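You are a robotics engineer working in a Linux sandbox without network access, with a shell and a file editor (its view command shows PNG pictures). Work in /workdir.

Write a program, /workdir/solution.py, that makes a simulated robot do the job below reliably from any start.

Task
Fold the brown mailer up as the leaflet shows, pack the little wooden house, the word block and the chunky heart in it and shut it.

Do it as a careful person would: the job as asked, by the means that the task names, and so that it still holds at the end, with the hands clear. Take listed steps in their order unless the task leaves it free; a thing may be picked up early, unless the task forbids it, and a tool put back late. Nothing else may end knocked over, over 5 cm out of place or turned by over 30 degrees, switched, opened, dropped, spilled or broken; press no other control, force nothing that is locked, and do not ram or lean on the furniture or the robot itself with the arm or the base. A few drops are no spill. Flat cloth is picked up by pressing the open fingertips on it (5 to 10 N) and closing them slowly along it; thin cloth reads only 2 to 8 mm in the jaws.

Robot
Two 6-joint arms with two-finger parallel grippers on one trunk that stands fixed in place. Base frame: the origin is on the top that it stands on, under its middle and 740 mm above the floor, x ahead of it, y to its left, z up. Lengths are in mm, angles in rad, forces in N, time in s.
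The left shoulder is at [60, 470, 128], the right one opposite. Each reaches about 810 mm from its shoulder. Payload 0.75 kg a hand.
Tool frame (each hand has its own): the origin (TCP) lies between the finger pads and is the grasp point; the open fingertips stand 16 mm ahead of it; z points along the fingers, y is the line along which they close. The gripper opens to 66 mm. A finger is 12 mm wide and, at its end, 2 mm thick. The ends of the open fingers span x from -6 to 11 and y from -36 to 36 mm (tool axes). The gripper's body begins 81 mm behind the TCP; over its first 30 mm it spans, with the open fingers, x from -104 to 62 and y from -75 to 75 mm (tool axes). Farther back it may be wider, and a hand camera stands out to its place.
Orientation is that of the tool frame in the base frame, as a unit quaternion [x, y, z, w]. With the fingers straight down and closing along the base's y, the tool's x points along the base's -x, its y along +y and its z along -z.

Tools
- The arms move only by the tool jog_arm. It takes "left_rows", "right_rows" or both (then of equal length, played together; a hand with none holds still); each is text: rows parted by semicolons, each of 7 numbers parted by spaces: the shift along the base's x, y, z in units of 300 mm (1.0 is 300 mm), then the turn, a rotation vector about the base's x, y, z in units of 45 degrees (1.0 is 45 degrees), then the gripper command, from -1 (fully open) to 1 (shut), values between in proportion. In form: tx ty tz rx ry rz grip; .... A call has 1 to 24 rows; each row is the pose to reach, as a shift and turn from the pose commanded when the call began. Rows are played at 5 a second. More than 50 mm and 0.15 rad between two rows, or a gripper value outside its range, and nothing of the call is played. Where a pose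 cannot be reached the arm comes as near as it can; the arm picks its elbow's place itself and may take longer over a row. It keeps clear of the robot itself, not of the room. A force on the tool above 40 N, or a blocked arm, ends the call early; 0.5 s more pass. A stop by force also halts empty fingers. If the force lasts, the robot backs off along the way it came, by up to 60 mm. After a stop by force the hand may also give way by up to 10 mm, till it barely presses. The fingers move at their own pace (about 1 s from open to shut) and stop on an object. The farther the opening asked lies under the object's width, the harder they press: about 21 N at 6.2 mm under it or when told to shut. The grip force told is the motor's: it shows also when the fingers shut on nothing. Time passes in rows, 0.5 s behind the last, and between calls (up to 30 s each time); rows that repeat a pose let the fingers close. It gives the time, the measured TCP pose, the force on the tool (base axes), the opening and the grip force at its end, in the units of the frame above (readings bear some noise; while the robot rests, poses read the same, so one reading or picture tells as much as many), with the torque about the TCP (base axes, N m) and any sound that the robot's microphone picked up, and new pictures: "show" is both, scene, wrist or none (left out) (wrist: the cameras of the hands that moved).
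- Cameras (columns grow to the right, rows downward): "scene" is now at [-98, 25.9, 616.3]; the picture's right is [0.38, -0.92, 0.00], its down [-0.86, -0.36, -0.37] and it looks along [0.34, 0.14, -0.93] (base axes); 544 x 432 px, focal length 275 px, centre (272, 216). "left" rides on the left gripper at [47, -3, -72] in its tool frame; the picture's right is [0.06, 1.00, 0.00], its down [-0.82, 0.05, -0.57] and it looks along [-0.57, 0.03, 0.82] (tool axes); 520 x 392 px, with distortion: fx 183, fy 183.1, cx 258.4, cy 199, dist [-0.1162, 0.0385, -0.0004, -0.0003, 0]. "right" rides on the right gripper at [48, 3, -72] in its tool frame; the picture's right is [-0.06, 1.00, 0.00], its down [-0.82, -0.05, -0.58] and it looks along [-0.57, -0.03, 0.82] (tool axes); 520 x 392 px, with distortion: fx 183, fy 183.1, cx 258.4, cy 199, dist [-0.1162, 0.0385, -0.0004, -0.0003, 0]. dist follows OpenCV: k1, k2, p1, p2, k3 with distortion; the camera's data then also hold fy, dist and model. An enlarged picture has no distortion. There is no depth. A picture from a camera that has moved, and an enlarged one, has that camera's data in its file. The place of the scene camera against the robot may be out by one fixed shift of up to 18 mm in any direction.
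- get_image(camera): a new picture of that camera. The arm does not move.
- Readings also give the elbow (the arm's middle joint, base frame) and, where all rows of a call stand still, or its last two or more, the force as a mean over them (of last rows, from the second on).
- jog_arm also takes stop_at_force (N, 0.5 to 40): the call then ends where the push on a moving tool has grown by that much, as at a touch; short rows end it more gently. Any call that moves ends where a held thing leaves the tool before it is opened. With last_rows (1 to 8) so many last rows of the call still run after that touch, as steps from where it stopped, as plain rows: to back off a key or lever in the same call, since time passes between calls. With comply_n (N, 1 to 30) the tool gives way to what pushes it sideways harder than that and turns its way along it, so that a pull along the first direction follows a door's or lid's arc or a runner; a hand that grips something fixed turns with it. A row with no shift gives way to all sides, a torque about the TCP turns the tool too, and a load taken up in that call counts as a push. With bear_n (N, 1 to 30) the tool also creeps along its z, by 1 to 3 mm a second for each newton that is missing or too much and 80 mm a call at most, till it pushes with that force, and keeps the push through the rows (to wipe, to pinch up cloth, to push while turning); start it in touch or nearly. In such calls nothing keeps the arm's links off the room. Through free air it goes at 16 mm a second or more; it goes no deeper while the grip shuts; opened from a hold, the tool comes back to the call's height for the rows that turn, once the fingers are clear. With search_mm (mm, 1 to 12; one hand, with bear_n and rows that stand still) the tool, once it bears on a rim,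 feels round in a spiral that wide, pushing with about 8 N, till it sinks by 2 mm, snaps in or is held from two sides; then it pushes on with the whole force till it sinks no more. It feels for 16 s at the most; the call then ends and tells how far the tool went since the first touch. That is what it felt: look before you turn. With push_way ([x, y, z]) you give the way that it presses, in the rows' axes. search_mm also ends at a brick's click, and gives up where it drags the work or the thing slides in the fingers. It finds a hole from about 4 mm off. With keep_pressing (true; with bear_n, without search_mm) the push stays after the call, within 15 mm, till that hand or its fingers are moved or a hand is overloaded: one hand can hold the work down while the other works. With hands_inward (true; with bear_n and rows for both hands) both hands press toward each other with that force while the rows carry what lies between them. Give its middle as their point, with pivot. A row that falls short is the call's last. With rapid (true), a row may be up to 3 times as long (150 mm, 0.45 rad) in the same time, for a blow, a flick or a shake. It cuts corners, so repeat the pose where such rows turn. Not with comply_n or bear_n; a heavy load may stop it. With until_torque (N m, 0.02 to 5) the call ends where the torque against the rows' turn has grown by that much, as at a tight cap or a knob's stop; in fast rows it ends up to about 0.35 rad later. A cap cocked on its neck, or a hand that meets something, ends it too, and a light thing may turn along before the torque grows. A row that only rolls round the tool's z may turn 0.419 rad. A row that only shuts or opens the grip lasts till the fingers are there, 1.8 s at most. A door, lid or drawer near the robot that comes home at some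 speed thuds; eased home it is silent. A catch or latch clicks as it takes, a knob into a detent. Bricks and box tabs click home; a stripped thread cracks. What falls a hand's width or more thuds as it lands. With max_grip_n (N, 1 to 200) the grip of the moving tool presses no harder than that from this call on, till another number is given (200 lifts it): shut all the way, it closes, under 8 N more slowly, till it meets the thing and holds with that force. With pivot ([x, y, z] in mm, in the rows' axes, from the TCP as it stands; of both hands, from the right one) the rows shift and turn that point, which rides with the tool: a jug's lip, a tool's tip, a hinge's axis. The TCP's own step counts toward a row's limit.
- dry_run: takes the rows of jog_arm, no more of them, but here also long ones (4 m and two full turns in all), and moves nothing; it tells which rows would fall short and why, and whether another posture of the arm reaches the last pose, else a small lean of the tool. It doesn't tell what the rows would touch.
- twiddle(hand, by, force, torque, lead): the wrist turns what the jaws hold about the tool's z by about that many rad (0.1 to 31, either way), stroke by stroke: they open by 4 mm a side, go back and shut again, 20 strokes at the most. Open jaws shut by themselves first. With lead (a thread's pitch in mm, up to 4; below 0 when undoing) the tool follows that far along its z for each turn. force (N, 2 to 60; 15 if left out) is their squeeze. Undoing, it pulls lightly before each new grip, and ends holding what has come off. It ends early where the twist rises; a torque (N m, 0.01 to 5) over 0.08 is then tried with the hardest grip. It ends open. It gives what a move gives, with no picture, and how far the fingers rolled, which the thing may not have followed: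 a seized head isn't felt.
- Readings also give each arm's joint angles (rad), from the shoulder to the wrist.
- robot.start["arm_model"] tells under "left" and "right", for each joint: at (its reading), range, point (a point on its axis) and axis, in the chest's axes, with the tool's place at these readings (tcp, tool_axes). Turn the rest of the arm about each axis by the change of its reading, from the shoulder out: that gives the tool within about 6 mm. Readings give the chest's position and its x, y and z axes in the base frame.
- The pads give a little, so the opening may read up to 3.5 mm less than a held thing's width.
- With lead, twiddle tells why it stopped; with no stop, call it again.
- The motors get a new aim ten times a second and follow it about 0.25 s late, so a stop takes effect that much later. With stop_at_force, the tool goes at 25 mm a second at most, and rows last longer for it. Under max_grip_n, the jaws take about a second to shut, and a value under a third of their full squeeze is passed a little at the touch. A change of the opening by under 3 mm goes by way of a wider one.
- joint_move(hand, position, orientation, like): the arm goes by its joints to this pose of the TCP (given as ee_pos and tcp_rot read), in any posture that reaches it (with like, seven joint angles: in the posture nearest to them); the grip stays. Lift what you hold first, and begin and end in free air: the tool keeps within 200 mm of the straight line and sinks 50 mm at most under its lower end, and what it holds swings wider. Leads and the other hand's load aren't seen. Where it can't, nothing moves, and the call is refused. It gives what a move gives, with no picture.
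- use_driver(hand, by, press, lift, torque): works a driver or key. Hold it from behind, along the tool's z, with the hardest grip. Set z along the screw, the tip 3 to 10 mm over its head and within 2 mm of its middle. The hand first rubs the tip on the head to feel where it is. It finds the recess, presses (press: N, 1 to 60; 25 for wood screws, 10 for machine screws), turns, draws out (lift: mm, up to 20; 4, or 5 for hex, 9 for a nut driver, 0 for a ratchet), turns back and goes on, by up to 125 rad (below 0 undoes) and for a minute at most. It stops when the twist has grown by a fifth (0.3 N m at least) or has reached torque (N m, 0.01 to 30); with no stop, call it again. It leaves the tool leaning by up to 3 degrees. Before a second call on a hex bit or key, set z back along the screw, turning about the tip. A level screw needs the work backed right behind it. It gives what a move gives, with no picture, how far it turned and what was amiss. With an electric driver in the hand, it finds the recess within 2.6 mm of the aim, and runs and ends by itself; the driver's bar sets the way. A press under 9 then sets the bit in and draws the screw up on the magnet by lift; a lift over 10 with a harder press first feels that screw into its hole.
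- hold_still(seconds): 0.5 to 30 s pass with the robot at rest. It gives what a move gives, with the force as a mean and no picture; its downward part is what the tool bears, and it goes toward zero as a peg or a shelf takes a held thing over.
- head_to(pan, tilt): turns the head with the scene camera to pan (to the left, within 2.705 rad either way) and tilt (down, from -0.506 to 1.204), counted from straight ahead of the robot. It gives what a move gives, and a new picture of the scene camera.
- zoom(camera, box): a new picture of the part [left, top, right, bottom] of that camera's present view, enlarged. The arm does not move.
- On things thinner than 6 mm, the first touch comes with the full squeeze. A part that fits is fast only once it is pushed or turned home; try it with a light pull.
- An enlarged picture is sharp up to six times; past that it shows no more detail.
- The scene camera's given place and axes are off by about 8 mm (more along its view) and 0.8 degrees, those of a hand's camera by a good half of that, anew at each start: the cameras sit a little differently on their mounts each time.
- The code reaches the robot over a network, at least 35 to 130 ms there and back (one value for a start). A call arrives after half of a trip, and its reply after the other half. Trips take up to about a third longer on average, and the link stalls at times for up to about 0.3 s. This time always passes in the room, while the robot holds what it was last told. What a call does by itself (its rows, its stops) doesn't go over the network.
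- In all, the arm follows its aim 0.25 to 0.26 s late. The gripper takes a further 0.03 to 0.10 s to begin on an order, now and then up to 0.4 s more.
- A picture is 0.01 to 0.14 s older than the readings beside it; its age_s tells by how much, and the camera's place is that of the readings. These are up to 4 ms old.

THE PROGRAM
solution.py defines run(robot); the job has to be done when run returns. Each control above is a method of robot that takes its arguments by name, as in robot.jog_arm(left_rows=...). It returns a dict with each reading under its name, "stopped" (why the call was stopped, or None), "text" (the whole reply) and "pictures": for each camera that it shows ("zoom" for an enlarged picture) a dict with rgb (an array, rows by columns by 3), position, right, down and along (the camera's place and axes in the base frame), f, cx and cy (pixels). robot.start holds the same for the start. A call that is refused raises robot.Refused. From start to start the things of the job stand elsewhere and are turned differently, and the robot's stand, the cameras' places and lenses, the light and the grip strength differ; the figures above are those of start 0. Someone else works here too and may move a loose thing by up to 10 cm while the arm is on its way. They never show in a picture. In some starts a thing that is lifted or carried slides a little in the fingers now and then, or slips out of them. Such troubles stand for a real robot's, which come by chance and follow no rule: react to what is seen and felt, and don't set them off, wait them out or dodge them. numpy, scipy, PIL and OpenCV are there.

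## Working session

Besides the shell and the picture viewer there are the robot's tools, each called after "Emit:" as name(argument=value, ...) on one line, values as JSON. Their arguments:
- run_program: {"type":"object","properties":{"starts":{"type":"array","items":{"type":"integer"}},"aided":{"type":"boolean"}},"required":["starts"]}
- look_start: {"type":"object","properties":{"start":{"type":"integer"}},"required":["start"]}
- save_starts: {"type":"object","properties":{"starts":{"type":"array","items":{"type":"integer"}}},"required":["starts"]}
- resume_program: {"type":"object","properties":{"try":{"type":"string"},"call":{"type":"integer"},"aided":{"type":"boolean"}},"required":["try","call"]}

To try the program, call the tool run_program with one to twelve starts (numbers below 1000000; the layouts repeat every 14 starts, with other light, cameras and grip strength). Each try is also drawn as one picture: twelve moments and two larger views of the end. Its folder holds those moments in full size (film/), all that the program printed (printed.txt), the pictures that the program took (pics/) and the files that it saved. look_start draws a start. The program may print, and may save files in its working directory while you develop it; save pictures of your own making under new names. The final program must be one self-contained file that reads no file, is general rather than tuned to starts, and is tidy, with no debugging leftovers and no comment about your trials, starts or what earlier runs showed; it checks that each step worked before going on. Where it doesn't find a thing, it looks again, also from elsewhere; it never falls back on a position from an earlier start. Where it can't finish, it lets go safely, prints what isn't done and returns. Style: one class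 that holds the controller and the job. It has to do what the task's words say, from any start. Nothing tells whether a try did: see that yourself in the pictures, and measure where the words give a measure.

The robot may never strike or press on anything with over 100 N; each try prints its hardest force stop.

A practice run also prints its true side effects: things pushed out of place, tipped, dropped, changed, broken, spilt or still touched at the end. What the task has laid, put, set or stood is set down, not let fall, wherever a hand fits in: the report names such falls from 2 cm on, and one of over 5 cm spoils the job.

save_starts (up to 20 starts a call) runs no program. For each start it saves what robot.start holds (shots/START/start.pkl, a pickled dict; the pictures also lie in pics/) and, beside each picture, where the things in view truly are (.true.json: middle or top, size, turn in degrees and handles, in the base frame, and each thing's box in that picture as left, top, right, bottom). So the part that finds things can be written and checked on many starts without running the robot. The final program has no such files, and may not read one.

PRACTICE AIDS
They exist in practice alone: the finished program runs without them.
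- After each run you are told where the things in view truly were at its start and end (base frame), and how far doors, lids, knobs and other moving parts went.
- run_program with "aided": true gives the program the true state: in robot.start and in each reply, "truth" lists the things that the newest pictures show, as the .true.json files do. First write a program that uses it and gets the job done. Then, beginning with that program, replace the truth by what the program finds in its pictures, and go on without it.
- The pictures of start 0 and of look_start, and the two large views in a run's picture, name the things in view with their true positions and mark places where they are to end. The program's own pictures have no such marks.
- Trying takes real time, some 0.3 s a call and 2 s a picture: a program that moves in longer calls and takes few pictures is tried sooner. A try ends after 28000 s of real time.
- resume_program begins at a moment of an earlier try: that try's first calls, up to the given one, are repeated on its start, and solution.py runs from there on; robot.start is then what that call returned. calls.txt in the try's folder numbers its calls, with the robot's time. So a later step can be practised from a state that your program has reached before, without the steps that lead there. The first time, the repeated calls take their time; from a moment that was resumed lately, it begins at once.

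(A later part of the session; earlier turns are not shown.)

```bash
cd /workdir && cat src/p6.py && cat src/p4.py
```

```text
    # The job

    def withdraw(self):
        """Frees the hands from whatever they were at, the last to come first, and parks them."""
        for hand in self.busy[::-1]:
            for tried in range(4):
                if hand in self.busy:
                    if tried:
                        self.trail[hand] = [(self.goal(hand) @ rigid((0, 0, -30)), self.opening[hand])]
                    with contextlib.suppress(Failed):
                        (self.let_go if hand in self.pinch else self.retrace)(hand)

    def attempt(self, step, *arguments):
        try:
            step(*arguments)
        except Failed as reason:
            print(f'{step.__name__} broke off: {reason}')
            self.mishaps.append((step.__name__, arguments[0], self.place))
            self.withdraw()

    def leans_out(self, wall, step):
        """Whether a wall has yet to be pushed over. Once it has stood upright, a pinch sets it so again."""
        return self.angles[wall] < 70 or self.highest[wall] < 87 - 3 * self.tries[step]

    def box_steps(self):
        """What is left of the box, in the leaflet's order: the step, the hands for its tries, and how far it may bend creases."""
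        angles, (near, far) = self.angles, self.hands_from_tray()
        either = (far, far, near, far, near)
        eared = {end: max(angles['ear', side, end] for side in SIDES) > 30 for end in (FRONT, BACK)}
        closer = sorted(HANDS, key=lambda hand: np.linalg.norm(self.at(0, -200, 0) - self.model[hand]['point'][1]))
        if angles[FRONT_WALL] <= 12 and not self.creased and (self.tries['bend_front'] > 1 or not list(self.edge_places())):
            yield self.crease_front, (closer[0], *closer) * 4, {FRONT_WALL: 20}
        if self.leans_out(FRONT_WALL, 'bend_front') and not eared[FRONT]:
            yield self.bend_front, (closer[0], *closer) * 2, {FRONT_WALL: 112}
        if angles[BACK_WALL] < 47:
            yield self.raise_back, either, {BACK_WALL: 112}
        if self.leans_out(BACK_WALL, 'bend_back') and not eared[BACK]:
            yield self.bend_back, either, {BACK_WALL: 112}
        for end, fold in ((BACK, self.fold_back_ear), (FRONT, self.fold_front_ear)):
            for hand in (near, far):
                side = self.side_of(hand)
                if angles['ear', side, end] < 68 and angles['outer', side] < 35:
                    yield fold, (hand,) * 5, {}
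        for hand in (near, far):
            side = self.side_of(hand)
            if angles['outer', side] < 35:
                yield self.raise_side, (hand,) * 5, {('outer', side): 90}
            elif not self.locked(side) or side in self.seated - self.latched and self.tries['lock_side', hand] < 4:
                yield self.lock_side, (hand,) * 6, {('outer', side): 90}
            elif side not in self.seated | self.latched:
                yield self.seat_side, (hand,) * 6, {('outer', side): 90}

    def lid_steps(self):
        """What is left of shutting the lid."""
        angles, (near, far) = self.angles, self.hands_from_tray()
        either = (far, far, near, far, near)
        shut = angles['lid'] + angles[BACK_WALL] - 90
        if shut < 65 or angles['tuck'] < 76:
            if angles['tuck'] < 48 or angles['lid'] > 28:
                yield self.crease_tuck, either, {'lid': 100, 'tuck': 125}
            for hand in (far, near):
                if angles['wing', self.side_of(hand)] < 83:
                    yield self.fold_wing, (hand,) * 4, {('wing', self.side_of(hand)): 115}
            yield self.tuck_in, either, {'lid': 100, 'tuck': 125}
        elif shut < 87 or not self.tries['press_lid']:
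            yield self.press_lid, either, {'lid': 100}

    def rehearse(self, place, step, hand, *arguments):
        """How hard a step would be with the mailer at a place, and the more so where it has broken off before.

        A copy of the controller goes through the step without the robot.
        """
        double = copy.deepcopy(self, {id(self.robot): None})
        double.place, double.hardest = place, 0
        double.follow = double.send = double.limit_grip = double.dwell = double.park = double.leave = lambda *_: None
        double.joints, double.route = double.wanted.get, lambda hand, near: near
        with contextlib.suppress(Failed):
            getattr(double, step.__name__)(hand, *arguments)
        return double.hardest + sum(0.25 for *what, where in self.mishaps if what == [step.__name__, hand] and self.apart(where, place) < 25)

    def ablest(self, place, step, hands, *arguments):
        """The first of the hands for which a step is easy, or else the one for which it is least hard, and how hard it is."""
        costs = {}
        for hand in dict.fromkeys(hands):
            if min(costs.values(), default=np.inf) > EASY:
                costs[hand] = self.rehearse(place, step, hand, *arguments)
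        return min(costs.items(), key=lambda choice: choice[1])

    def stations(self):
        """Places at which the mailer might be worked on, the likeliest first."""
        here = vec(*self.place[:2, 3], math.degrees(heading(self.place)))
        usual, seen = self.usual_place(), []
        offsets = itertools.product((0, 30, -50, -100), range(-120, 121, 40), (0, 20, -20))
        if self.angles[FRONT_WALL] < 60:
            usual, offsets = here, itertools.product((0, 35, -35, -70), range(-80, 81, 40), (0,))
            seen.append(self.place)
            yield from (self.place, *self.edge_places())
        for offset in sorted(offsets, key=lambda offset: np.linalg.norm(np.divide(offset, (60, 50, 12)))):
            place = self.good_place(usual + offset)
            stay = self.apart(self.place, place) < 28 or len(seen) > 2 and abs(here[2] - usual[2]) < 55
            for choice in (self.place, place) if stay else (place,):
                if all(self.apart(choice, other) > 15 for other in seen):
                    seen.append(choice)
                    yield choice

    def arrange(self, step, hands, places):
        """What to do for a step: the step itself with one of the hands, or first a move to a place where it is easier."""
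        best, least = (step, hands[0]), np.inf
        move, wanted_gap = (self.drag_blank, 0) if self.angles[FRONT_WALL] < 60 else (self.move_mailer, 14)
        for rank, place in enumerate(places):
            hand, cost = self.ablest(place, step, hands)
            choice, cost = (step, hand), max(cost, EASY + (wanted_gap - self.mast_gap(place)) / 15)
            if place is not self.place and cost < least:
                hand, effort = self.ablest(self.place, move, self.hands_from_tray()[::-1], place)
                choice, cost = (move, hand, place), max(cost, effort - 0.3)
            if cost + rank / 100 < least:
                best, least = choice, cost + rank / 100
            if least < EASY + rank / 100:
                break
        return best

    def work_through(self, steps):
        """Does the first step that is left and looks at what came of it, until none is left."""
        moves = 0
        while (task := next(steps(), None)):
            step, hands, changed = task
            key = step.__name__ if len(set(hands)) > 1 else (step.__name__, hands[0])
            before = (self.place, dict(self.angles))
            if self.tries[key] == len(hands):
                raise Failed(f'{step.__name__} did not succeed')
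            places = itertools.islice(self.stations(), 30) if moves < 4 and self.angles['lid'] < 30 else [self.place]
            action = self.arrange(step, hands[self.tries[key]:], places)
            self.attempt(*action)
            if action[0] == step:
                self.tries[key] += 1
                moves = 0
            else:
                moves, changed = moves + 1, {FRONT_WALL: 112} if self.angles[FRONT_WALL] > 60 else {}
            self.look(changed, before)
            self.highest |= self.angles

    def run(self):
        stages = {'find the mailer': self.calibrate, 'find the tray': lambda: self.survey(self.corrected(('scene', self.view, self.view))),
                  'fold the box': lambda: self.work_through(self.box_steps), 'pack the things': self.pack_things,
                  'shut the lid': lambda: self.work_through(self.lid_steps)}
        for done, stage in enumerate(stages.values()):
            try:
                stage()
            except (Failed, self.robot.Refused) as reason:
                self.withdraw()
                print(f'Stopped, as {reason}. Not done: {", ".join(list(stages)[done:])}.')
                return
        doubt = '' if len(self.latched) == len(SIDES) else ' Not sure to be done: a side wall was not heard to latch.'
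        print('The mailer is folded, packed and shut.' + doubt)

    # The lid

    def crease_tuck(self, hand, angle=111):
        """Pinches a corner of the tuck flap and turns it over. By it, the lid is held upright, or bent back if it has sunk."""
        side, helper = self.side_of(hand), self.other(hand)
        lid, now = self.angles['lid'], self.angles['tuck']
        paths = []
        for slant, lean in ((50, 0), (62, 0), (50, -15), (62, -15), (40, -20)):
            pointing = -vec(side * math.sin(math.radians(slant)), math.cos(math.radians(slant)), 0)
            grasp = tool(vec(side * 47, 235, CARD / 2), pointing, UP)
            poses = [self.frames({'lid': a, 'tuck': b})['tuck'] @ grasp for a, b in np.linspace((lid, now), (lean - 0.6 * lid, angle), 9)]
            paths.append([poses[0] @ rigid((0, 0, -50))] + poses)
        self.hold_side(helper)
        path = self.easiest(hand, *paths)
        self.take_hold(hand, path)
        self.move(hand, path[2:], step=6, free=False)
        self.dwell()
        self.move(hand, path[-2:5:-1], step=6, free=False)
        self.angles.update({'lid': lid * 0.4, 'tuck': 62})
        self.let_go(hand)
        self.release_side(helper)

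    def fold_wing(self, hand, angle=155):
        """One finger sweeps a wing round, the other backs the lid."""
        side, helper = self.side_of(hand), self.other(hand)
        name, frame = ('wing', side), self.frames()['lid']
        now, inward = self.angles[name], frame[:3, 2]
        arc = [(now, 34, 24), *((a, np.interp(a, (20, 70), (34, 37)), 1) for a in np.linspace(now, angle, 12))]
        tips = [self.on_panel(name, a, reach, 163, off) for a, reach, off in arc]
        openings = [max(0, (tip - frame[:3, 3]) @ inward + np.interp(a, (100, 130), (5, 0))) for tip, (a, _, _) in zip(tips, arc)]
        ways = [frame[:3, :3] @ vec(-side * math.cos(pitch), -math.sin(pitch), 0) for pitch in np.radians((15, 28, 40))]
        path = self.easiest(hand, *([tool(tip - inward * opening / 2, way, inward) for tip, opening in zip(tips, openings)]
                                    for way in ways), angles={name: 90})
        self.hold_side(helper)
        self.arrive(hand, path, openings[0])
        self.work(hand, path[1:], openings[1:])
        self.dwell()
        back = [i for i, (a, _, _) in enumerate(arc) if a > 75][-2::-1]
        self.work(hand, [path[i] for i in back], [openings[i] for i in back])
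        self.move(hand, shifted(self.goal(hand), self.way(side * 25, 0, 0)), free=False)
        self.angles[name] = 92
        self.leave(hand)
        self.release_side(helper)

    @staticmethod
    def touching(point, inward, way, closing):
        """The pose in which the nearest corner of the shut fingertips meets a face at this point."""
        pose = tool(point, way, closing)
        return shifted(pose, -inward * (np.abs(inward @ pose[:3, :2]) @ (5, 2)))

    def hold_side(self, hand, along=15, force=24, beside=None):
        """Presses on the top of a side wall, clear of the lid."""
        side = self.side_of(hand)
        paths = [[tool(self.at(side * 86, along, 68), self.lean(side, yaw, 40), UP)] for yaw in (20, 0, -20, -35)]
        self.arrive(hand, self.easiest(hand, *paths, beside=beside), 0)
        self.press(hand, force, 8, self.way(-side * force / 8, 0, 0))

    def release_side(self, hand):
        self.bear({hand: np.zeros(3)})
        self.move(hand, shifted(self.goal(hand), self.way(self.side_of(hand) * 15, 0, 20)), free=False)
        self.leave(hand)

    def press_lid(self, hand):
        """A fingertip presses the lid home, with its flaps already inside."""
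        side, now = self.side_of(hand), self.angles['lid']
        stages = [(now, 22), *((a, 0) for a in np.linspace(now, 181 - self.angles[BACK_WALL], 3))]
        frames = [self.frames({'lid': lid})['lid'] @ rigid((-side * 30, 192, -off)) for lid, off in stages]
        paths = [[self.touching(frame[:3, 3], frame[:3, 2], way, np.cross(frame[:3, 2], way) if across else frame[:3, 2]) for frame in frames]
                 for way in (self.lean(side, 0, 62), self.lean(side, 10, 70), self.lean(side, -10, 50)) for across in (True, False)]
        path = self.easiest(hand, *paths, angles=[{'lid': lid} for lid, _ in stages])
        self.arrive(hand, path, 0)
        self.move(hand, path[1:], step=4, free=False)
        self.bear({hand: -UP * 8})
        self.dwell()
        self.move(hand, shifted(self.goal(hand), UP * 30), free=False)
        self.angles.update({'lid': 180 - self.angles[BACK_WALL], 'tuck': 90})
        self.leave(hand)

    def tuck_in(self, hand):
        """One finger brings the lid down, while the other turns the tuck flap in behind the front wall."""
        side, helper, slant = self.side_of(hand), self.other(hand), self.angles[BACK_WALL] - 90
        lid, tuck = self.angles['lid'] + slant, self.angles['tuck']
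        stages = [*((a, tuck, 32, 44) for a in np.linspace(lid, max(lid, 34), 4)), (38, 85, 34, 45), (42, 100, 35, 45),
                  (47, 113, 35, 45), (54, 114, 35, 45), (61, 112, 35, 45), (68, 108, 30, 45), (74, 102, 21, 45), (80, 92, 11, 45)]
        shapes = [{'lid': lid - slant, 'tuck': tuck} for lid, tuck, _, _ in stages]
        pairs = [(apply(frames['tuck'], (-side * 35, 210.8 + ahead, 0)), apply(frames['lid'], (-side * 35, 210.8 - behind, 0)))
                 for frames, (_, _, ahead, behind) in zip(map(self.frames, shapes), stages)]
        openings = [min(JAW, np.linalg.norm(front - rear)) for front, rear in pairs]
        paths = []
        for leans in ((40, 20), (50, 35), (30, 5), (55, 50)):
            path = []
            for (front, rear), lean in zip(pairs, np.radians(np.linspace(*leans, len(pairs)))):
                way = unit(np.cross(self.way(1, 0, 0), front - rear)) * math.cos(lean) - self.way(side, 0, 0) * math.sin(lean)
                path.append(tool((front + rear) / 2 - way * 5 * math.tan(lean), way, front - rear))
            paths.append([path[0] @ rigid((0, 0, -40))] + path)
        self.hold_side(helper, 10)
        path = self.easiest(hand, *paths, angles=shapes[:1] + shapes)
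        self.arrive(hand, path, JAW)
        for pose, opening in zip(path[1:], openings):
            self.move(hand, pose, step=4, openings=[opening])
            self.settle(hand, 2)
        self.move(hand, shifted(self.goal(hand), UP * 30), free=False, openings=[JAW])
        self.angles.update({'lid': 80, 'tuck': 97})
        self.leave(hand)
        self.release_side(helper)
```

```bash
cd /workdir && cat src/p2b.py && cat src/p2c.py && cat trk.py
```

```text
    # Following the mailer as it is folded

    @staticmethod
    def edge_maps(camera):
        """Per pixel: is it not a hand's, how much it looks like cut card, and the slopes of light and of hue."""
        rgb = np.log(camera['rgb'] + np.float32(8))
        light, warmth, box = rgb.mean(2), rgb[..., 0] - rgb[..., 2], np.ones((7, 7), np.uint8)
        hand = ((light < np.percentile(light, 70) - 0.65) & (warmth < np.percentile(warmth, 90) - 0.35)).astype(np.uint8)
        clear = 1 - cv2.dilate(cv2.morphologyEx(hand, cv2.MORPH_OPEN, box), box)
        clear[[0, -1]] = clear[:, [0, -1]] = 0
        flutes = gaussian_filter(np.clip((cv2.morphologyEx(light, cv2.MORPH_CLOSE, box) - light - 0.2) / 0.6, 0, 1), 1.2)
        slopes = [gaussian_filter(c, 1, order=order) for c in (light, 1.5 * warmth) for order in ((0, 1), (1, 0))]
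        return np.dstack([clear, flutes, *slopes]).astype(np.float32)

    def edges_seen(self, camera, angles, place, without=()):
        """The edges in view: their panels, points on the blank, pixels, normals there, weights, and which show flutes."""
        back = np.linalg.inv(list(self.frames(angles, place).values()))
        eye = back[:, :3, :3] @ camera['position'] + back[:, :3, 3]
        sight = unit(eye[EDGE_PANEL] - EDGE_POINT)
        cut = ~EDGE_JOINED & ((sight * EDGE_NORMAL).sum(1) > 0.3)
        flat = EDGE_POINT - np.outer(np.where(cut, 1, 1 - np.sign(sight[:, 2])), UP * CARD / 2)
        points, ahead = (self.folded(EDGE_PANEL, p, angles, place) for p in (flat, flat + np.cross(UP, EDGE_NORMAL)))
        bend = np.array([abs({**self.angles, **angles}[name]) for name in PANELS])
        seen = ~EDGE_JOINED | (bend[EDGE_PANEL] > 30) & EDGE_CREASE
        for i, (name, panel) in enumerate(PANELS.items()):
            if name in without:
                seen &= EDGE_PANEL != i
                continue
            local = apply(back[i], points)
            share = (CARD / 2 - local[:, 2]) / (eye[i, 2] - local[:, 2])
            behind = np.flatnonzero((share > 0.004) & (share < 1) & (EDGE_PANEL != i))
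            crossing = local[behind, :2] + share[behind, None] * (eye[i, :2] - local[behind, :2])
            seen[behind] &= outside(panel['figure'], crossing) > 1.2
        uv = project(camera, points[seen])
        tangent = project(camera, ahead[seen]) - uv
        weight = np.linalg.norm(tangent, axis=1) * np.where(EDGE_JOINED[seen], 0.4, 1)
        return EDGE_PANEL[seen], flat[seen], uv, unit(tangent[:, ::-1] * (1, -1) + 1e-9), weight, cut[seen]

    @staticmethod
    def edge_strength(maps, uv, normal, cut, steps):
        """How clear the edges are at steps across them (1: clear), and whether the picture shows these places."""
        lines = (uv[:, None] + normal[:, None] * steps[:, None] - 0.5).astype(np.float32)
        values = [cv2.remap(part, lines[..., 0], lines[..., 1], cv2.INTER_LINEAR) for part in (maps[..., :2], maps[..., 2:])]
        across = (values[1].reshape(*lines.shape[:2], 2, 2) * normal[:, None, None]).sum(-1)
        step = np.linalg.norm(across, axis=-1) / 0.06
        return np.where(cut[:, None], values[0][..., 1] / 0.22, step), values[0][..., 0].min(1) > 0.9

    def evidence(self, camera, maps, angles, without=()):
        """The length of the edges that the picture bears out, less a share for those that it does not."""
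        _, _, uv, normal, weight, cut = self.edges_seen(camera, angles, self.place, without)
        strength, shown = self.edge_strength(maps, uv, normal, cut, vec(-1.3, 0, 1.3))
        cells = np.c_[np.round(uv / 3), np.round(np.abs(normal[:, 0]) * 1.5)] @ (4096, 4, 1)
        _, cell, crowd = np.unique(cells, return_inverse=True, return_counts=True)
        return (shown * weight * (np.minimum(strength.max(1), 1) / crowd[cell] ** 0.5 - 0.35)).sum()

    def fixed_angles(self):
        """The angles that the latched sides hold, and those of the wings where the lid hides them."""
        held = {name: 89.5 for side in self.latched for name in (*flap(side, 0, 0), ('ear', side, FRONT), ('ear', side, BACK))}
        return held | {('wing', side): self.angles['wing', side] for side in SIDES if self.angles['lid'] > 30}

    def refine(self, camera, maps, spans):
        """Fits the mailer's place and angles to the edges nearby. Tells the share of them that was found."""
        names = [name for name in list(PANELS)[1:] if name not in self.fixed_angles()]
        for span in spans:
            panel, flat, uv, normal, weight, cut = self.edges_seen(camera, {}, self.place)
            steps = np.arange(-span - 0.5, span + 0.6, 0.5)
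            strength, shown = self.edge_strength(maps, uv, normal, cut, steps)
            where, height = peak(strength, steps, span)
            found = shown & (height > 0.4) & (np.abs(where) < span)
            pixels, trust = uv + normal * where[:, None], np.sqrt(weight * np.clip(height, 0, 1)) * found

            def state(x):
                return {name: self.angles[name] + a for name, a in zip(names, x[3:])}, self.place @ rigid((*x[:2], 0), UP * x[2] / 100)

            def errors(x):
                points = self.folded(panel, flat, *state(x))
                return np.r_[((project(camera, points) - pixels) * normal).sum(1) * trust, x[:3] * 0.1, x[3:] * 0.6]

            fit = least_squares(errors, np.zeros(3 + len(names)), loss='cauchy', f_scale=span / 4, max_nfev=6)
            angles, self.place = state(fit.x)
            self.angles.update(angles)
            self.lay_flat()
        return (weight * (found & (np.abs(where) < 1.2))).sum() / max((weight * shown).sum(), 200)

    def lay_flat(self):
        """No panel goes through the table."""
        for name, panel in list(PANELS.items())[1:]:
            while apply(self.frames()[name], np.insert(panel['outline'], 2, 0, 1))[:, 2].min() < -0.5 and self.angles[name] < 0:
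                self.angles[name] = min(0, self.angles[name] + 1)

    def scan_crease(self, camera, maps, name, low, high):
        now = self.angles[name]
        choices = np.arange(low, high + 0.1, 1 if name in (BACK_WALL, 'lid') else 2.5)
        scores = [self.evidence(camera, maps, {name: a}) - abs(a - now) * 0.03 for a in choices]
        self.angles[name] = float(choices[np.argmax(scores)])

    def scan_flap(self, camera, maps, side):
        """Finds first the outer wall of a side flap and then how far the rest is rolled."""
        names, outers = list(flap(side, 0, 0)), np.arange(0, 91, 1.5)
        scores = np.array([self.evidence(camera, maps, flap(side, a, 0), names[1:]) for a in outers])
        peaks = sorted(np.flatnonzero(scores == maximum_filter(scores, 5)), key=lambda i: -scores[i])[:2]
        shapes = [flap(side, a, roll) for a in {*outers[peaks], 90} for roll in range(0, 181, 4)]
        self.angles.update(max(shapes, key=lambda shape: self.evidence(camera, maps, shape)))

    def print_match(self, camera, maps, lid):
        """How well the picture shows the lid's print where it would be at this angle."""
        frame = self.frames({'lid': lid})['lid']
        points = apply(frame, LID_POINT)
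        if frame[:3, 2] @ unit(points[0] - camera['position']) < 0.1:
            return 0
        uv = project(camera, points).astype(np.float32) - 0.5
        slopes = np.linalg.norm(cv2.remap(maps[..., 2:4], uv[:, :1], uv[:, 1:], cv2.INTER_LINEAR), axis=-1)
        return max(0, np.corrcoef(np.minimum(slopes.ravel(), 0.03), LID_PRINT)[0, 1])

    def scan_lid(self, camera, maps):
        """Finds the lid together with its tuck flap, which is either free or held by the front wall from inside."""
        shapes = [(lid, tuck) for lid in range(-8, 81, 2) for tuck in (0, 16, 32, 44, 54, 62, 70)]
        shapes += [(lid, min(102, 178 - lid)) for lid in range(60, 94)]
        match = {lid: 200 * self.print_match(camera, maps, lid) for lid in range(-8, 94)}
        scores = [self.evidence(camera, maps, {'lid': lid, 'tuck': tuck}) + match[lid] for lid, tuck in shapes]
        self.angles['lid'], self.angles['tuck'] = shapes[np.argmax(scores)]

    def scan_place(self, camera, maps, reach, swing, without):
        """Searches the table nearby for the mailer in the shape that it is thought to have."""
        grain = max(2, reach / 25)
        size = 2 * int(grain * 0.7) + 1
        slopes = maps[..., 2:].reshape(*maps.shape[:2], 2, 2)
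        ways = [vec(math.cos(a), math.sin(a)) for a in np.arange(8) * np.pi / 8]
        layers = [np.linalg.norm(slopes @ way, axis=-1) / 0.08 for way in ways] + [maps[..., 1] / 0.22]
        layers = np.array([(np.minimum(cv2.dilate(layer, np.ones((size, size))), 1) - 0.3) * (maps[..., 0] > 0.9) for layer in layers])
        panel, flat, _, _, weight, cut = (part[::2] for part in self.edges_seen(camera, {}, self.place, without))
        shifts = np.array([(x, y, 0) for x in np.arange(-reach, reach + 1, grain) for y in np.arange(-reach, reach + 1, grain)])
        best = []
        for yaw in np.arange(-swing, swing + 1e-6, grain / 170):
            place = self.place @ rigid(rotvec=UP * yaw)
            points = self.folded(panel, flat, place=place)
            tangent = np.diff(project(camera, points), axis=0, append=0)
            layer = np.where(cut, 8, np.round(np.arctan2(-tangent[:, 0], tangent[:, 1]) * 8 / np.pi).astype(int) % 8)
            uv = np.clip(project(camera, points + shifts[:, None]), 0, vec(*maps.shape[1::-1]) - 1).astype(int)
            scores = layers[layer, uv[..., 1], uv[..., 0]] @ weight
            best.append((scores.max(), shifted(place, shifts[scores.argmax()])))
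        self.place = max(best, key=lambda choice: choice[0])[1]

    def track(self, camera, ranges, reach, swing, unsure):
        """Finds the mailer's place by the panels that are known, and then the angles of the creases."""
        maps = self.edge_maps(camera)
        self.scan_place(camera, maps, reach, swing, unsure)
        for side in SIDES:
            if ('outer', side) in ranges:
                self.scan_flap(camera, maps, side)
        if 'tuck' in ranges:
            self.scan_lid(camera, maps)
            ranges = {**ranges, **{name: (self.angles[name] - 4, self.angles[name] + 4) for name in ('lid', 'tuck')}}
        for _ in range(2):
            for name in list(PANELS)[1:]:
                if name in ranges and name not in {**flap(1, 0, 0), **flap(-1, 0, 0)}:
                    self.scan_crease(camera, maps, name, *ranges[name])
            share = self.refine(camera, maps, (4, 2.5, 2))
        return share, self.evidence(camera, maps, {})

    def look(self, changed=None, before=None):
        """Follows the mailer in a new picture, and searches for it if it is not where it was.

        The creases that have changed may have any angle up to the one given, and so may the ears
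        that are not yet covered. A step may also have left the mailer as it was before.
        """
        guesses = [(self.place, self.angles), before or (self.place, self.angles)]
        fixed = self.fixed_angles()
        free = {name: (-8, highest) for name, highest in (changed or {}).items() if name not in fixed}
        unsure = set(free)
        if all(map(self.locked, SIDES)):
            free.update({FRONT_WALL: (80, 93), BACK_WALL: (80, 94)})
        for name, panel in PANELS.items():
            if panel['parent'] in unsure:
                unsure.add(name)
            if name[0] == 'ear' and self.angles[panel['parent']] > 30 and self.angles['outer', name[1]] < 35:
                free[name] = (-80, 115)
        camera = self.corrected(self.scene_shot(self.at(0, 25, 50), 195))
        best = (0, -np.inf, *guesses[0])
        for guess, play, reach, swing, without in ((0, 8, 12, 0.07, ()), (1, 25, 35, 0.3, ()), (0, 25, 60, 0.4, unsure),
                                                   (0, 25, 140, 0.8, ()), (1, 25, 140, 0.8, ()), (1, 25, 140, 0.8, unsure)):
            self.place, self.angles = guesses[guess][0], {**guesses[guess][1], **fixed}
            ranges = {name: (max(-5, angle - play), angle + play) for name, angle in self.angles.items()
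                      if angle > 10 and name not in fixed and (play > 10 or name in (BACK_WALL, 'lid'))}
            if reach > 100:
                camera = self.corrected(self.scene_shot(self.at(0, 25, 50), 310))
                self.scan_place(camera, self.edge_maps(camera), reach, swing, without)
                camera, reach, swing = self.corrected(self.scene_shot(self.at(0, 25, 50), 195)), 12, 0.07
            found = self.track(camera, {**ranges, **free}, reach, swing, without)
            best = max(best, (*found, self.place, self.angles), key=lambda choice: choice[1])
            if best[0] > (0.8 if play < 10 else 0.7):
                break
        share, _, self.place, self.angles = best
        if share < 0.5:
            raise Failed('the mailer could not be made out')
        return share

    # The table and the things on it

    def survey(self, camera):
        """Finds the tray and the floor beyond the table. The leaflet stands behind the flat blank."""
        grain = 4
        rgb, points = self.from_above(camera, (150, 0), 560, grain)
        flat = apply(np.linalg.inv(self.place), points)
        beside = np.min([outside(panel['figure'], flat) for panel in PANELS.values()], 0)
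        lit = (rgb.sum(2) > 120) & (beside > 8)
        colour = np.log(cv2.GaussianBlur(rgb, (3, 3), 0) + 5)
        colour -= np.median(colour[lit & (beside < 40)], 0)
        figures = []
        for mix, least, area in (((-0.6, 1, -0.4), 0.07, 12000), ((1, 0, -1), 0.2, 40000)):
            mask = cv2.morphologyEx((lit & (colour @ mix > least)).astype(np.uint8), cv2.MORPH_OPEN, np.ones((3, 3)))
            _, labels, stats, _ = cv2.connectedComponentsWithStats(mask)
            large = np.flatnonzero(stats[1:, cv2.CC_STAT_AREA] * grain ** 2 > area) + 1
            figures.append(points[np.isin(labels, large)][:, :2])
        green, floor = figures
        if not len(green):
            raise Failed('the tray was not found')
        self.tray_middle = vec(*green.mean(0), TRAY_FLOOR + THING_HEIGHT)
        self.tray = convex(cv2.boxPoints(cv2.minAreaRect(np.float32(green))))
        self.void = convex(floor if len(floor) else [(2000, 0), (2100, 0), (2100, 100)])
        self.leaflet = np.linalg.inv(self.place @ rigid((0, 280, 0)))

    def leaflet_gap(self, points):
        """How far points are from the leaflet, which leans back."""
        x, y, z = apply(self.leaflet, points).T
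        return np.max([0.5 * z - 0.86 * y, np.abs(x) - 250, z - 280], 0)

    def ground(self, point):
        """The height of what a thing rests on at this point."""
        if outside(PANELS['floor']['figure'], apply(np.linalg.inv(self.place), point)) < 0:
            return CARD
        return TRAY_FLOOR if outside(self.tray, point) < 0 else 0

    def in_sight(self, camera, points):
        """Which points of a level grid the mailer does not hide from a camera."""
        eye, origin, seen = camera['position'], points[0, 0], np.ones(points.shape[:2], np.float32)
        for name, frame in self.frames().items():
            corners = apply(frame, np.insert(PANELS[name]['outline'], 2, 0, 1))
            if corners[:, 2].max() > origin[2]:
                heights = np.clip(corners[:, 2:], origin[2], eye[2] - 20)
                shadow = eye[:2] + (corners[:, :2] - eye[:2]) * (eye[2] - origin[2]) / (eye[2] - heights)
                cv2.fillPoly(seen, [((shadow - origin[:2]) / (points[1, 0, 0] - origin[0]))[:, ::-1].astype(np.int32)], 0)
        return seen

    def match_thing(self, camera, name, middle, reach, grain, yaws):
        """How well a thing's shape, with the sides that face the camera, fits a picture at best, and the pose of its top there."""
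        thing, half = THINGS[name], round(50 / grain)
        rgb, points = self.from_above(camera, middle, reach + half * grain, grain, middle[2])
        image = np.maximum(np.log(rgb + 20) @ thing['colour'], 0).astype(np.float32)
        image = cv2.morphologyEx(image, cv2.MORPH_CLOSE, np.ones((2 * round(2 / grain) + 1,) * 2))
        image -= image.mean()
        seen = self.in_sight(camera, points)
        ring = cv2.getStructuringElement(cv2.MORPH_ELLIPSE, (2 * round(6 / grain) + 1,) * 2)
        sight = camera['position'] - middle
        foot = sight[:2] * THING_HEIGHT / (sight[2] + THING_HEIGHT)
        layers = [(thing['outline'], foot * depth, thing['sides']) for depth in (1, 0.7, 0.35)]
        layers += [(thing['outline'], 0, 1), *((mark, 0, 0) for mark in thing['marks'])]
        best = (-1, None)
        for yaw in yaws:
            shape = np.zeros((2 * half + 1,) * 2, np.uint8)
            for outline, shift, value in layers:
                corners = ((outline @ rigid(rotvec=UP * yaw)[:2, :2].T + shift) / grain + half)[:, ::-1]
                cv2.fillPoly(shape, [(corners * 16).round().astype(np.int32)], 255 * value, cv2.LINE_AA, 4)
            near = cv2.dilate((shape > 0).astype(np.float32), ring)
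            near, shape = near / near.sum(), shape / np.float32(255)
            share, a, aa, b, bb, ab = (cv2.matchTemplate(seen * image ** i, near * shape ** k, cv2.TM_CCORR) + 1e-6
                                       for i, k in ((0, 0), (1, 0), (2, 0), (0, 1), (0, 2), (1, 1)))
            spread = np.abs((aa - a * a / share + 0.05 ** 2) * (bb - b * b / share)) + 1e-6
            _, score, _, (column, row) = cv2.minMaxLoc((ab - a * b / share) * np.sqrt(np.clip(share * 1.25, 0, 1) / spread))
            if score > best[0]:
                best = (score, rigid(points[row + half, column + half], UP * yaw))
        return best

    def locate(self, shot, name, middle, reach, held=False):
        """How well a picture shows a thing within reach of a point, and the pose of its top."""
        camera = self.corrected(shot)
        _, pose = self.match_thing(camera, name, middle, reach, 2, np.radians(np.arange(0, 360, 10)))
        if not held:
            pose[2, 3] = self.ground(pose[:3, 3]) + THING_HEIGHT
        return self.match_thing(camera, name, pose[:3, 3], 6, 0.6, heading(pose) + np.radians(np.arange(-10, 11, 2)))
"""trk.py RUN_START[:n,n]... : offline tracker test on logged looks"""
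import os,pickle,sys,time
from solution import *
class R:
    start=pickle.load(open('/workdir/shots/2/start.pkl','rb'))
class T(MailerJob):
    def scene_shot(s,*a): return s.cam
    def corrected(s,c): return c
for arg in sys.argv[1:]:
    run,_,ns=arg.partition(':'); ns=[int(n) for n in ns.split(',') if n]
    for n,cam,P,A,guess,before,changed in pickle.load(open(f'runs/{run}/log.pkl','rb')):
        if ns and n not in ns or os.environ.get('LID') and 'lid' not in changed: continue
        j=T(R); j.cam=cam; j.place,j.angles=guess[0],dict(guess[1]); t=time.time(); j.latched={s for s in SIDES if j.locked(s) and A.get(('top',s),90)>76}
        if isinstance(changed,list): changed={k:(28 if k==FW and guess[1][k]==15 else 125 if k=='tuck' else 112) for k in changed if k[0]!='ear'}
        try: sh=j.look(changed,before)
        except Failed: sh=-1
        e=between(P,j.place)
        bad=fmt({k:j.angles[k]-v for k,v in A.items() if short(k)[0] not in 'ti' or k=='tuck'},6)
        if bad or sh<0.75 or np.abs(e[:2]).max()>2 or ns or os.environ.get('LID'): print(run[-2:],n,f"lid={j.angles['lid']:.0f}/{A.get('lid')} tuck={j.angles['tuck']:.0f}/{A.get('tuck')} w={j.angles['wing',1]:.0f},{j.angles['wing',-1]:.0f}",f'{sh:.2f} {time.time()-t:.0f}s',e[:2].round(),round(np.degrees(e[5])),bad,'|',fmt({k:v for k,v in A.items() if abs(j.angles[k]-v)>6 and (short(k)[0] not in 'ti' or k=='tuck')},-1),flush=True)
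```

```bash
cd /workdir && cat src/p0.py && cat src/dev.py
```

```text
"""Folds the brown mailer, packs the three things in it and shuts it.

Lengths are in mm. Poses are 4 x 4 matrices. A hand's pose has the tool's axes and lies midway
between the ends of the fingers. The mailer's frame lies under the middle of its floor, with
y towards the lid. Its panels are described on the flat blank, and their angles are in degrees.
"""
import collections
import contextlib
import copy
import itertools
import math
import re

import cv2
import numpy as np
from scipy.ndimage import gaussian_filter, map_coordinates, maximum_filter
from scipy.optimize import least_squares
from scipy.spatial.distance import cdist

HANDS = {'left': 1, 'right': -1}
JOINTS = [0, 1, 3, 4, 5, 6]
JOINT_PLAY = np.array([2.8, 8.5, 7.5, 3, 4.5, 2.8]) / 1e3
JOINT_PLAY_BY_LOAD = np.array([0, 10, 0, 0, 0, 0]) / 1e6
JOINT_SAG_BY_LOAD = np.array([0, 25, 12, 85, 70, 0]) / 1e6
JOINT_STIFFNESS = np.array([80, 400, 350, 30, 55, 15]) * 1e3
HAND_BOXES = np.array([((-26, 26), (-32, 32), (-97, -66)), ((-20, 20), (-75, 75), (-127, -97)), ((35, 62), (-14, 14), (-101, -76)),
                       ((-104, -60), (-22, 22), (-151, -101)), ((-32, 32), (-32, 32), (-240, -127))], float)
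HAND_RIM = np.array([point for box in HAND_BOXES for axis in range(3) for point in itertools.product(
    *(np.linspace(low, high, 2 + int(high - low) // 20) if i == axis else (low, high) for i, (low, high) in enumerate(box)))])
MAST_LEAN = np.array([-0.15, 0.0])
MAST_RADIUS = 35
BASE_RADIUS = 105
FINGER_END = 16
JAW = 66
CARD = 3
EASY = 1.1
UP = np.array([0.0, 0.0, 1.0])
SIDES = (1, -1)
FRONT, BACK = -1, 1
FRONT_WALL, BACK_WALL = ('wall', FRONT), ('wall', BACK)


def vec(*values):
    return np.array(values, float)


def unit(v):
    v = np.asarray(v, float)
    return v / np.linalg.norm(v, axis=-1, keepdims=True)


def rigid(point=(0, 0, 0), rotvec=(0, 0, 0)):
    pose = np.eye(4)
    pose[:3, :3] = cv2.Rodrigues(np.asarray(rotvec, float))[0]
    pose[:3, 3] = point
    return pose


def turn(axis, angle, point=(0, 0, 0)):
    pose = rigid(rotvec=np.asarray(axis) * angle)
    pose[:3, 3] = point - pose[:3, :3] @ point
    return pose


def apply(pose, points):
    return np.asarray(points, float) @ pose[:3, :3].T + pose[:3, 3]


def between(start, end):
    """The shift and the rotation vector that lead from one pose to another."""
    rotation = end[:3, :3] @ start[:3, :3].T
    angle = math.acos(np.clip((np.trace(rotation) - 1) / 2, -1, 1))
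    skew = (rotation - rotation.T)[[2, 0, 1], [1, 2, 0]] / 2
    rotvec = skew / np.sinc(angle / np.pi) if angle < 3 else cv2.Rodrigues(rotation)[0].ravel()
    return np.r_[end[:3, 3] - start[:3, 3], rotvec]


def distance(start, end):
    """How far apart two poses of a hand are, with the turn counted at its body."""
    return np.linalg.norm(between(start, end) * np.repeat([1, 100], 3))


def steps_between(start, end, count):
    """Evenly spaced poses that lead on from one pose to another."""
    change = between(start, end)
    return [shifted(start, change[:3] * i / count, change[3:] * i / count) for i in range(1, count + 1)]


def in_steps(path, size):
    """Poses that lead on along a path in steps no larger than this."""
    return [pose for ends in zip(path, path[1:]) for pose in steps_between(*ends, 1 + int(distance(*ends) / size))]


def shifted(pose, shift, rotvec=(0, 0, 0)):
    result = rigid(rotvec=rotvec) @ pose
    result[:3, 3] = pose[:3, 3] + shift
    return result


def heading(pose):
    return math.atan2(pose[1, 0], pose[0, 0])


def tool(point, along, closing):
    """The pose of a hand whose fingers point along one direction and close along another."""
    z = unit(along)
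    y = unit(closing - z * (z @ closing))
    return np.vstack([np.column_stack([np.cross(y, z), y, z, point]), [0, 0, 0, 1]])


def project(camera, points):
    local = (points - camera['position']) @ np.array([camera[k] for k in ('right', 'down', 'along')]).T
    x, y = np.moveaxis(local[..., :2] / np.maximum(local[..., 2:], 1), -1, 0)
    k1, k2, p1, p2, k3 = camera.get('dist', np.zeros(5))
    r2 = np.minimum(x * x + y * y, 9)
    k = 1 + r2 * (k1 + r2 * (k2 + r2 * k3))
    return np.stack([camera['cx'] + camera['f'] * (x * k + 2 * p1 * x * y + p2 * (r2 + 2 * x * x)),
                     camera['cy'] + camera.get('fy', camera['f']) * (y * k + p1 * (r2 + 2 * y * y) + 2 * p2 * x * y)], -1)


def carried(camera, motion):
    """The camera after a rigid motion."""
    axes = {k: motion[:3, :3] @ camera[k] for k in ('right', 'down', 'along')}
    return {**camera, **axes, 'position': apply(motion, camera['position'])}


def peak(profiles, steps, span):
    """Where each profile has its highest peak, near ones preferred, and how high that is."""
    best = np.clip((profiles * np.exp(-0.5 * (steps / span) ** 2)).argmax(1), 1, len(steps) - 2)
    before, height, after = (profiles[np.arange(len(best)), best + k] for k in (-1, 0, 1))
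    fraction = np.clip(0.5 * (before - after) / (before - 2 * height + after - 1e-9), -1, 1)
    return steps[best] + (steps[1] - steps[0]) * fraction, height


def convex(points):
    """The convex figure round some points: the outward normals of its sides and how far out these lie."""
    hull = cv2.convexHull(np.float32(points))[:, 0].astype(float)
    normals = unit(np.roll(hull, -1, 0) - hull)[:, ::-1] * (1, -1)
    return normals, (normals * hull).sum(1)


def outside(figure, points):
    """How far points lie outside a convex figure, seen from above."""
    return (points[..., :2] @ figure[0].T - figure[1]).max(-1)


def mirrored(half):
    return half + [(-x, y) for x, y in half[::-1]]


def blank_panels():
    """Each panel's parent, a point on its crease, the way out from the crease and its outline."""
    def band(x0, y0, x1, y1):
        return [(x0, -y0), (x1, -y1), (x1, y1), (x0, y0)]

    wall = [(87.4, 52.5), (87.4, 109.7)]
    notch = [(10.8, 109.7), (9.4, 104.2), (5.4, 100.2), (1, 98.8)]
    ear = [(87.4, 55.7), (131.5, 55.7), (135.4, 59.6), (135.4, 91.8), (111, 106), (87.4, 107.5)]
    wing = [(79.5, 112.5), (87, 113.5), (103, 122), (114, 135), (126.7, 156), (126.7, 187.5), (79.5, 204)]
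    panels = {
        'floor': (None, (0, 0), (0, 0), band(-90.7, 52.5, 90.7, 52.5)),
        ('wall', FRONT): ('floor', (0, -52.5), (0, -1), [(x, -y) for x, y in mirrored(wall + notch)]),
        ('wall', BACK): ('floor', (0, 52.5), (0, 1), mirrored(wall)),
        'lid': (('wall', BACK), (0, 109.7), (0, 1), mirrored([(79.5, 109.7), (79.5, 210.8)])),
        'tuck': ('lid', (0, 210.8), (0, 1),
                 mirrored([(74.3, 210.8), (74.3, 238), (71, 250), (62.5, 258.3), (51, 261.4)]))}
    for s in SIDES:
        for name, parent, x, outline in (
                (('outer', s), 'floor', 90.7, band(90.7, 54.2, 147.8, 54.2)),
                (('top', s), ('outer', s), 147.8, band(147.8, 49.8, 154.4, 49.8)),
                (('inner', s), ('top', s), 154.4, band(154.4, 49.4, 208.8, 47)),
                (('ear', s, FRONT), ('wall', FRONT), 87.4, [(x, -y) for x, y in ear]),
                (('ear', s, BACK), ('wall', BACK), 87.4, ear),
                (('wing', s), 'lid', 79.5, wing)):
            panels[name] = (parent, (s * x, 0), (s, 0), [(s * x, y) for x, y in outline])
    result = {}
    for name, (parent, crease, out, outline) in panels.items():
        outline = np.array(outline, float)
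        if cv2.contourArea(outline.astype(np.float32), True) < 0:
            outline = outline[::-1]
        result[name] = {'parent': parent, 'crease': vec(*crease, CARD / 2), 'out': vec(*out, 0), 'outline': outline,
                        'axis': np.cross(vec(*out, 0), UP), 'figure': convex(outline)}
    return result


PANELS = blank_panels()


def flap(side, outer, roll):
    """The angles of a side flap's three creases."""
    return {('outer', side): outer, ('top', side): roll / 2, ('inner', side): roll / 2}


def contains(outline, points):
    """Which of the points lie in a polygon."""
    a, b = outline, np.roll(outline, -1, 0)
    x, y = points[:, :1], points[:, 1:2]
    crosses = (a[:, 1] > y) != (b[:, 1] > y)
    return (crosses & (x < a[:, 0] + (y - a[:, 1]) * (b[:, 0] - a[:, 0]) / (b[:, 1] - a[:, 1] + 1e-9))).sum(1) % 2 == 1


def blank_edges(step=4):
    """Points along the cut edges of the flat blank: panel, point, outward normal, is it a crease."""
    slots = [np.array([(81.5, 16.5), (81.5, 38.6), (86.2, 38.6), (86.2, 16.5)])[::sx * sy] * (sx, sy)
             for sx in SIDES for sy in SIDES]
    rings = [(name, panel['outline']) for name, panel in PANELS.items()] + [('floor', slot) for slot in slots]
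    names, points, normals = [], [], []
    for name, ring in rings:
        for a, b in zip(ring, np.roll(ring, -1, 0)):
            length = np.linalg.norm(b - a)
            count = int(length / step) if length > 6 else 0
            for t in (np.arange(count) + 0.5) / max(count, 1):
                names.append(list(PANELS).index(name))
                points.append([*(a + (b - a) * t), CARD])
                normals.append([(b - a)[1] / length, (a - b)[0] / length, 0])
    names, points, normals = np.array(names), np.array(points), np.array(normals)
    beyond = (points + 0.3 * normals)[:, :2]
    joined = np.any([contains(p['outline'], beyond) & (names != i) for i, p in enumerate(PANELS.values())], 0)
    return names, points, normals, joined, (normals * np.array([p['out'] for p in PANELS.values()])[names]).sum(1) < -0.99


def blank_points(step=14):
    """Points all over the flat blank and along its edges: panel and point."""
    grid = np.array(list(itertools.product(np.arange(-210, 210, step), np.arange(-110, 262, step))), float)
    parts = [np.vstack([grid[contains(panel['outline'], grid)], panel['outline'], EDGE_POINT[EDGE_PANEL == i][::2, :2]])
             for i, panel in enumerate(PANELS.values())]
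    return np.repeat(range(len(parts)), [len(part) for part in parts]), np.insert(np.vstack(parts), 2, CARD / 2, 1)


EDGE_PANEL, EDGE_POINT, EDGE_NORMAL, EDGE_JOINED, EDGE_CREASE = blank_edges()
CARD_PANEL, CARD_POINT = blank_points()

# Points on the lid's outer face, and which of them lie in its two lines of print.
LID_POINT = np.array(list(itertools.product(range(-70, 71, 2), range(118, 204, 2), [0])), float)
LID_PRINT = np.any([(np.abs(LID_POINT[:, :2] - (0, y)) < size).all(1) for y, size in ((146, (55, 7)), (179, (35, 6)))], 0)

# The things to pack, seen from above and gripped along x: the outline, dark marks, the mix of red, green
# and blue in which each stands out, and its place in the mailer.
THING_HEIGHT = 16
LIKENESS = 0.62
THINGS = {
    'little wooden house': {
        'outline': np.array(mirrored([(19, -28), (19, 9.5), (0.5, 28)])),
        'marks': [mirrored([(5, -26.5), (5, -9)]), mirrored([(6, 1), (6, 13)])], 'colour': vec(0.2, -0.4, 0.8), 'sides': 0.15, 'slot': vec(-47, 11)},
    'word block': {
        'outline': np.array(mirrored([(17, -30), (17, 18), (8.5, 30)])),
        'marks': [], 'colour': vec(-0.7, 0, 0.7), 'sides': 0.8, 'slot': vec(48, 11)},
    'chunky heart': {
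        'outline': np.array(mirrored([(0.5, -22.5), (21.5, 1), (25, 10), (21.3, 19), (12.3, 22.5), (4.6, 20), (0.5, 14)]))[:, ::-1],
        'marks': [], 'colour': vec(1, -1.7, 0.7), 'sides': 0.8, 'slot': vec(2, -3)}}
TRAY_FLOOR = 5
TRAY_TOP = 22


class Failed(Exception):
    """A step of the job could not be done."""



import pickle, os
np.set_printoptions(precision=1, suppress=True, linewidth=220)
NAMES={'front wall':('wall',-1),'back wall':('wall',1),'lid':'lid','tuck flap':'tuck'}
for _n,_s in (('left',-1),('right',1)):
    NAMES.update({f'{_n} outer wall':('outer',_s),f'{_n} wall top':('top',_s),f'{_n} inner wall':('inner',_s),f'{_n} front ear':('ear',_s,-1),f'{_n} back ear':('ear',_s,1),f'{_n} lid wing':('wing',_s)})
def short(n):
    if isinstance(n,str): return n
    if n[0]=='wall': return 'FW' if n[1]<0 else 'BW'
    return n[0][0]+('+' if n[1]>0 else '-')+('' if len(n)<3 else 'f' if n[2]<0 else 'b')
import time
def L(*a): print(*a,file=open('log.txt','a'))
def fmt(A,lim=2.5): return ' '.join(f'{short(k)}={v:.0f}' for k,v in sorted(A.items(),key=lambda kv:short(kv[0])) if abs(v)>lim)
class Proxy:
    def __init__(s,r): s._r=r; s.n=0; s.start=r.start; s.Refused=r.Refused; s.truth={}; s.fresh=[]; s.take(r.start)
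    def take(s,rep):
        if rep.get('truth'):
            new=[t['name'].replace('brown mailer ','') for t in rep['truth']]; s.fresh=s.fresh+new
            s.truth.update(zip(new,rep['truth']))
    def __getattr__(s,k):
        def f(**kw):
            s.n+=1
            try: rep=getattr(s._r,k)(**kw)
            except s.Refused as e: L('   REFUSED',s.n,k,str(e)[:300]); raise
            open('replies.txt','a').write(f'--- {s.n} {k} {kw}\n'+rep['text']+'\n')
            if rep.get('pictures'): s.take(rep)
            for l in rep['text'].split('\n'):
                if not l.startswith(('stops so far','clock','left_','right_','chest','head pan','left joints allow','right joints allow')) and k in('jog_arm','joint_move','hold_still'): L('   >>',s.n,l[:150])
            return rep
        return f
class Dev(MailerJob):
    log=[]; gauge=None; only=(); verbose=1; last={}
    def __init__(s,robot):
        s.robot=Proxy(robot); s.t0=time.time()
        if 'scene' in robot.start.get('pictures',{}) and robot.start['clock']<1: super().__init__(s.robot)
    def save(s,tag=None):
        os.makedirs('ck',exist_ok=True)
        pickle.dump(({k:v for k,v in s.__dict__.items() if k not in('robot','log','t0','verbose')},s.robot.n,s.robot.truth),open(f'ck/{tag or s.robot.n}.pkl','wb'))
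    def load(s,path):
        d,s.robot.n,s.robot.truth=pickle.load(open(f'/workdir/runs/{path}.pkl','rb')); s.__dict__.update(d)
    def true_place(s):
        T=s.robot.truth; t=T['brown mailer']; yaw=np.radians(t['yaw']); P=rigid((*t['centre'][:2],0),UP*yaw)
        W={'front wall':(0,-52.5),'back wall':(0,52.5),'left outer wall':(-90.7,0),'right outer wall':(90.7,0)}
        ks=[k for k in W if k in s.robot.fresh]
        if len(ks)>1:
            a=np.array([W[k] for k in ks]+[(0,0)]); b=np.array([T[k]['pivot'][:2] for k in ks]+[t['centre'][:2]])
            r=least_squares(lambda x:np.r_[(a@rigid(rotvec=UP*x[2])[:2,:2].T+x[:2]-b).ravel(),(x[2]-yaw)*57],[*t['centre'][:2],yaw]).x
            P=rigid((r[0],r[1],0),UP*r[2])
        return P
    def true_angles(s): return {NAMES[k]:t['now'] for k,t in s.robot.truth.items() if k in NAMES and k in s.robot.fresh}
    def calibrate(s):
        super().calibrate()
        if s.robot.truth: s.gauge=s.place@np.linalg.inv(s.true_place()); e=between(s.true_place(),s.place); L('gauge',e[:3],np.degrees(e[5]).round(1))
    def adjust(s,m): r=super().adjust(m); L('adjust',len(m),round(r,2)); return r
    def scene_shot(s,*a):
        s.robot.fresh=[]; s.shot=super().scene_shot(*a); return s.shot
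    def peek(s,tag=''):
        if s.gauge is None: return
        s.scene_shot(s.at(0,25,50),195); e=between(s.place,s.gauge@s.true_place()); t=s.robot.truth['brown mailer']
        A={k:v for k,v in s.true_angles().items() if abs(v-s.last.get(k,0))>2.5}
        L(f"   #{s.robot.n} {tag}: moved {(s.place[:3,:3].T@e[:3])[:2]} {np.degrees(e[5]):.1f}"+(f" tilt{t['tilt']}" if t['tilt'] else ''),fmt(A,-1))
    def dwell(s,*a):
        super().dwell(*a)
        if s.verbose: s.peek('dwell')
    def note(s,tag,hand):
        if s.robot is not None: s.scene_shot(s.at(0,25,50),195); L('   ',tag,'w',s.width(hand),'g',s.reply[hand+'_grip_force'],'F',s.place[:3,:3].T@s.force(hand),'FW',s.true_angles().get(FW))
    def arrive(s,hand,*a):
        super().arrive(hand,*a)
        if s.verbose>1: s.peek('arrived'); s.show(hand)
    def arrange(s,step,hands,places):
        t=time.time(); s.count=0; r=super().arrange(step,hands,places)
        if s.count>3: L(f'   arranged {step.__name__}: {s.count} rehearsals {time.time()-t:.0f}s',r[0].__name__,r[1],*[(p[:2,3].round(),round(np.degrees(heading(p)))) for p in r[2:]])
        return r
    def rehearse(s,*a): s.count+=1; return super().rehearse(*a)
    def easiest(s,hand,*paths,**k):
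        if s.robot is None: return super().easiest(hand,*paths,**k)
        try: p=super().easiest(hand,*paths,**k)
        except Failed:
            L('   unreachable',hand,[(round(min(9,s.posture(hand,[x@turn(UP,h) for x in p])[0]),1),round(s.clearance(hand,[x@turn(UP,h) for x in p],k.get('angles')))) for p in paths[:4] for h in (0,np.pi)]); raise
        a,b=s.posture(hand,p)[0],s.clearance(hand,p[:k.get('until')],k.get('angles'),k.get('beside'))
        if a>0.95 or b<4: L(f'   tight {hand} {a:.1f}/{b:.0f}')
        return p
    def look(s,changed={},before=None):
        guess=(s.place.copy(),dict(s.angles)); t=time.time(); share=-1
        try: share=super().look(changed,before); return share
        finally:
            line=f"  #{s.robot.n} SEEN {share:.2f} {time.time()-t:.0f}s {s.place[:2,3].round()} {np.degrees(heading(s.place)):.0f} "+fmt({k:v for k,v in s.angles.items() if abs(v-(before or guess)[1][k])>2.5 or k in changed},-1); P=A=None
            if s.gauge is not None:
                P=s.gauge@s.true_place(); A=s.true_angles(); e=between(P,s.place); s.last={**s.last,**A}
                line+=f" | ERR {e[:2].round()} {np.degrees(e[5]):.0f} "+fmt({k:s.angles[k]-v for k,v in A.items() if short(k)[0] not in 'ti' or k=='tuck' or abs(s.angles[k]-v)>15},3.5)+''.join(f' {short(k)}:{v:.0f}' for k,v in A.items() if short(k)[:2] in('t+','t-') and ('outer',k[1]) in changed)
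            L(line); cam=dict(s.corrected(s.shot)); s.log.append((s.robot.n,cam,P,A,guess,before,changed)); s.save()
    def attempt(s,step,*a):
        L(f"{step.__name__} {a[0]} #{s.robot.n} t={s.reply['clock']:.0f} real={time.time()-s.t0:.0f}")
        def wrapped(*a):
            try: step(*a)
            except Failed as e: L('   FAILED',s.robot.n,str(e)[:100]); s.peek('failed'); s.show(*s.busy); raise
        wrapped.__name__=step.__name__
        super().attempt(wrapped,*a)
    def locate(s,shot,name,middle,reach,**k):
        sc,p=super().locate(shot,name,middle,reach,**k); t=s.robot.truth.get(name)
        if sc>0.55 and reach!=150 or shot[0]!='scene': L('   locate',name[-5:],reach,round(sc,2),(p[:3,3] if reach!=80 else apply(np.linalg.inv(s.place),p[:3,3])).round(),round(np.degrees(heading(p))),'' if t is None or s.gauge is None else f"err {(p[:3,3]-UP*8-apply(s.gauge,t['centre'])).round()} tilt{t.get('tilt')}")
        return sc,p
    def show(s,*hands):
        for h in hands:
            I=np.linalg.inv(s.place); e=between(s.goal(h),s.pose(h))
            L(f'    {h[0]} tip',apply(I,s.pose(h)[:3,3]),'err',I[:3,:3]@e[:3],'F',I[:3,:3]@s.force(h),'w',s.width(h),'q',np.degrees(s.joints(h)).round().astype(int))
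def run(robot):
    j=Dev(robot)
    try: experiment(j)
    except Failed as e: print('FAILED',e); L('FAILED',e); j.peek('failed'); j.show(*HANDS)
    finally:
        L(f"end #{j.robot.n} t={j.reply['clock']:.0f} real={time.time()-j.t0:.0f}")
        if j.log: pickle.dump(j.log,open('log.pkl','wb'))
BW,FW=('wall',1),('wall',-1)
```

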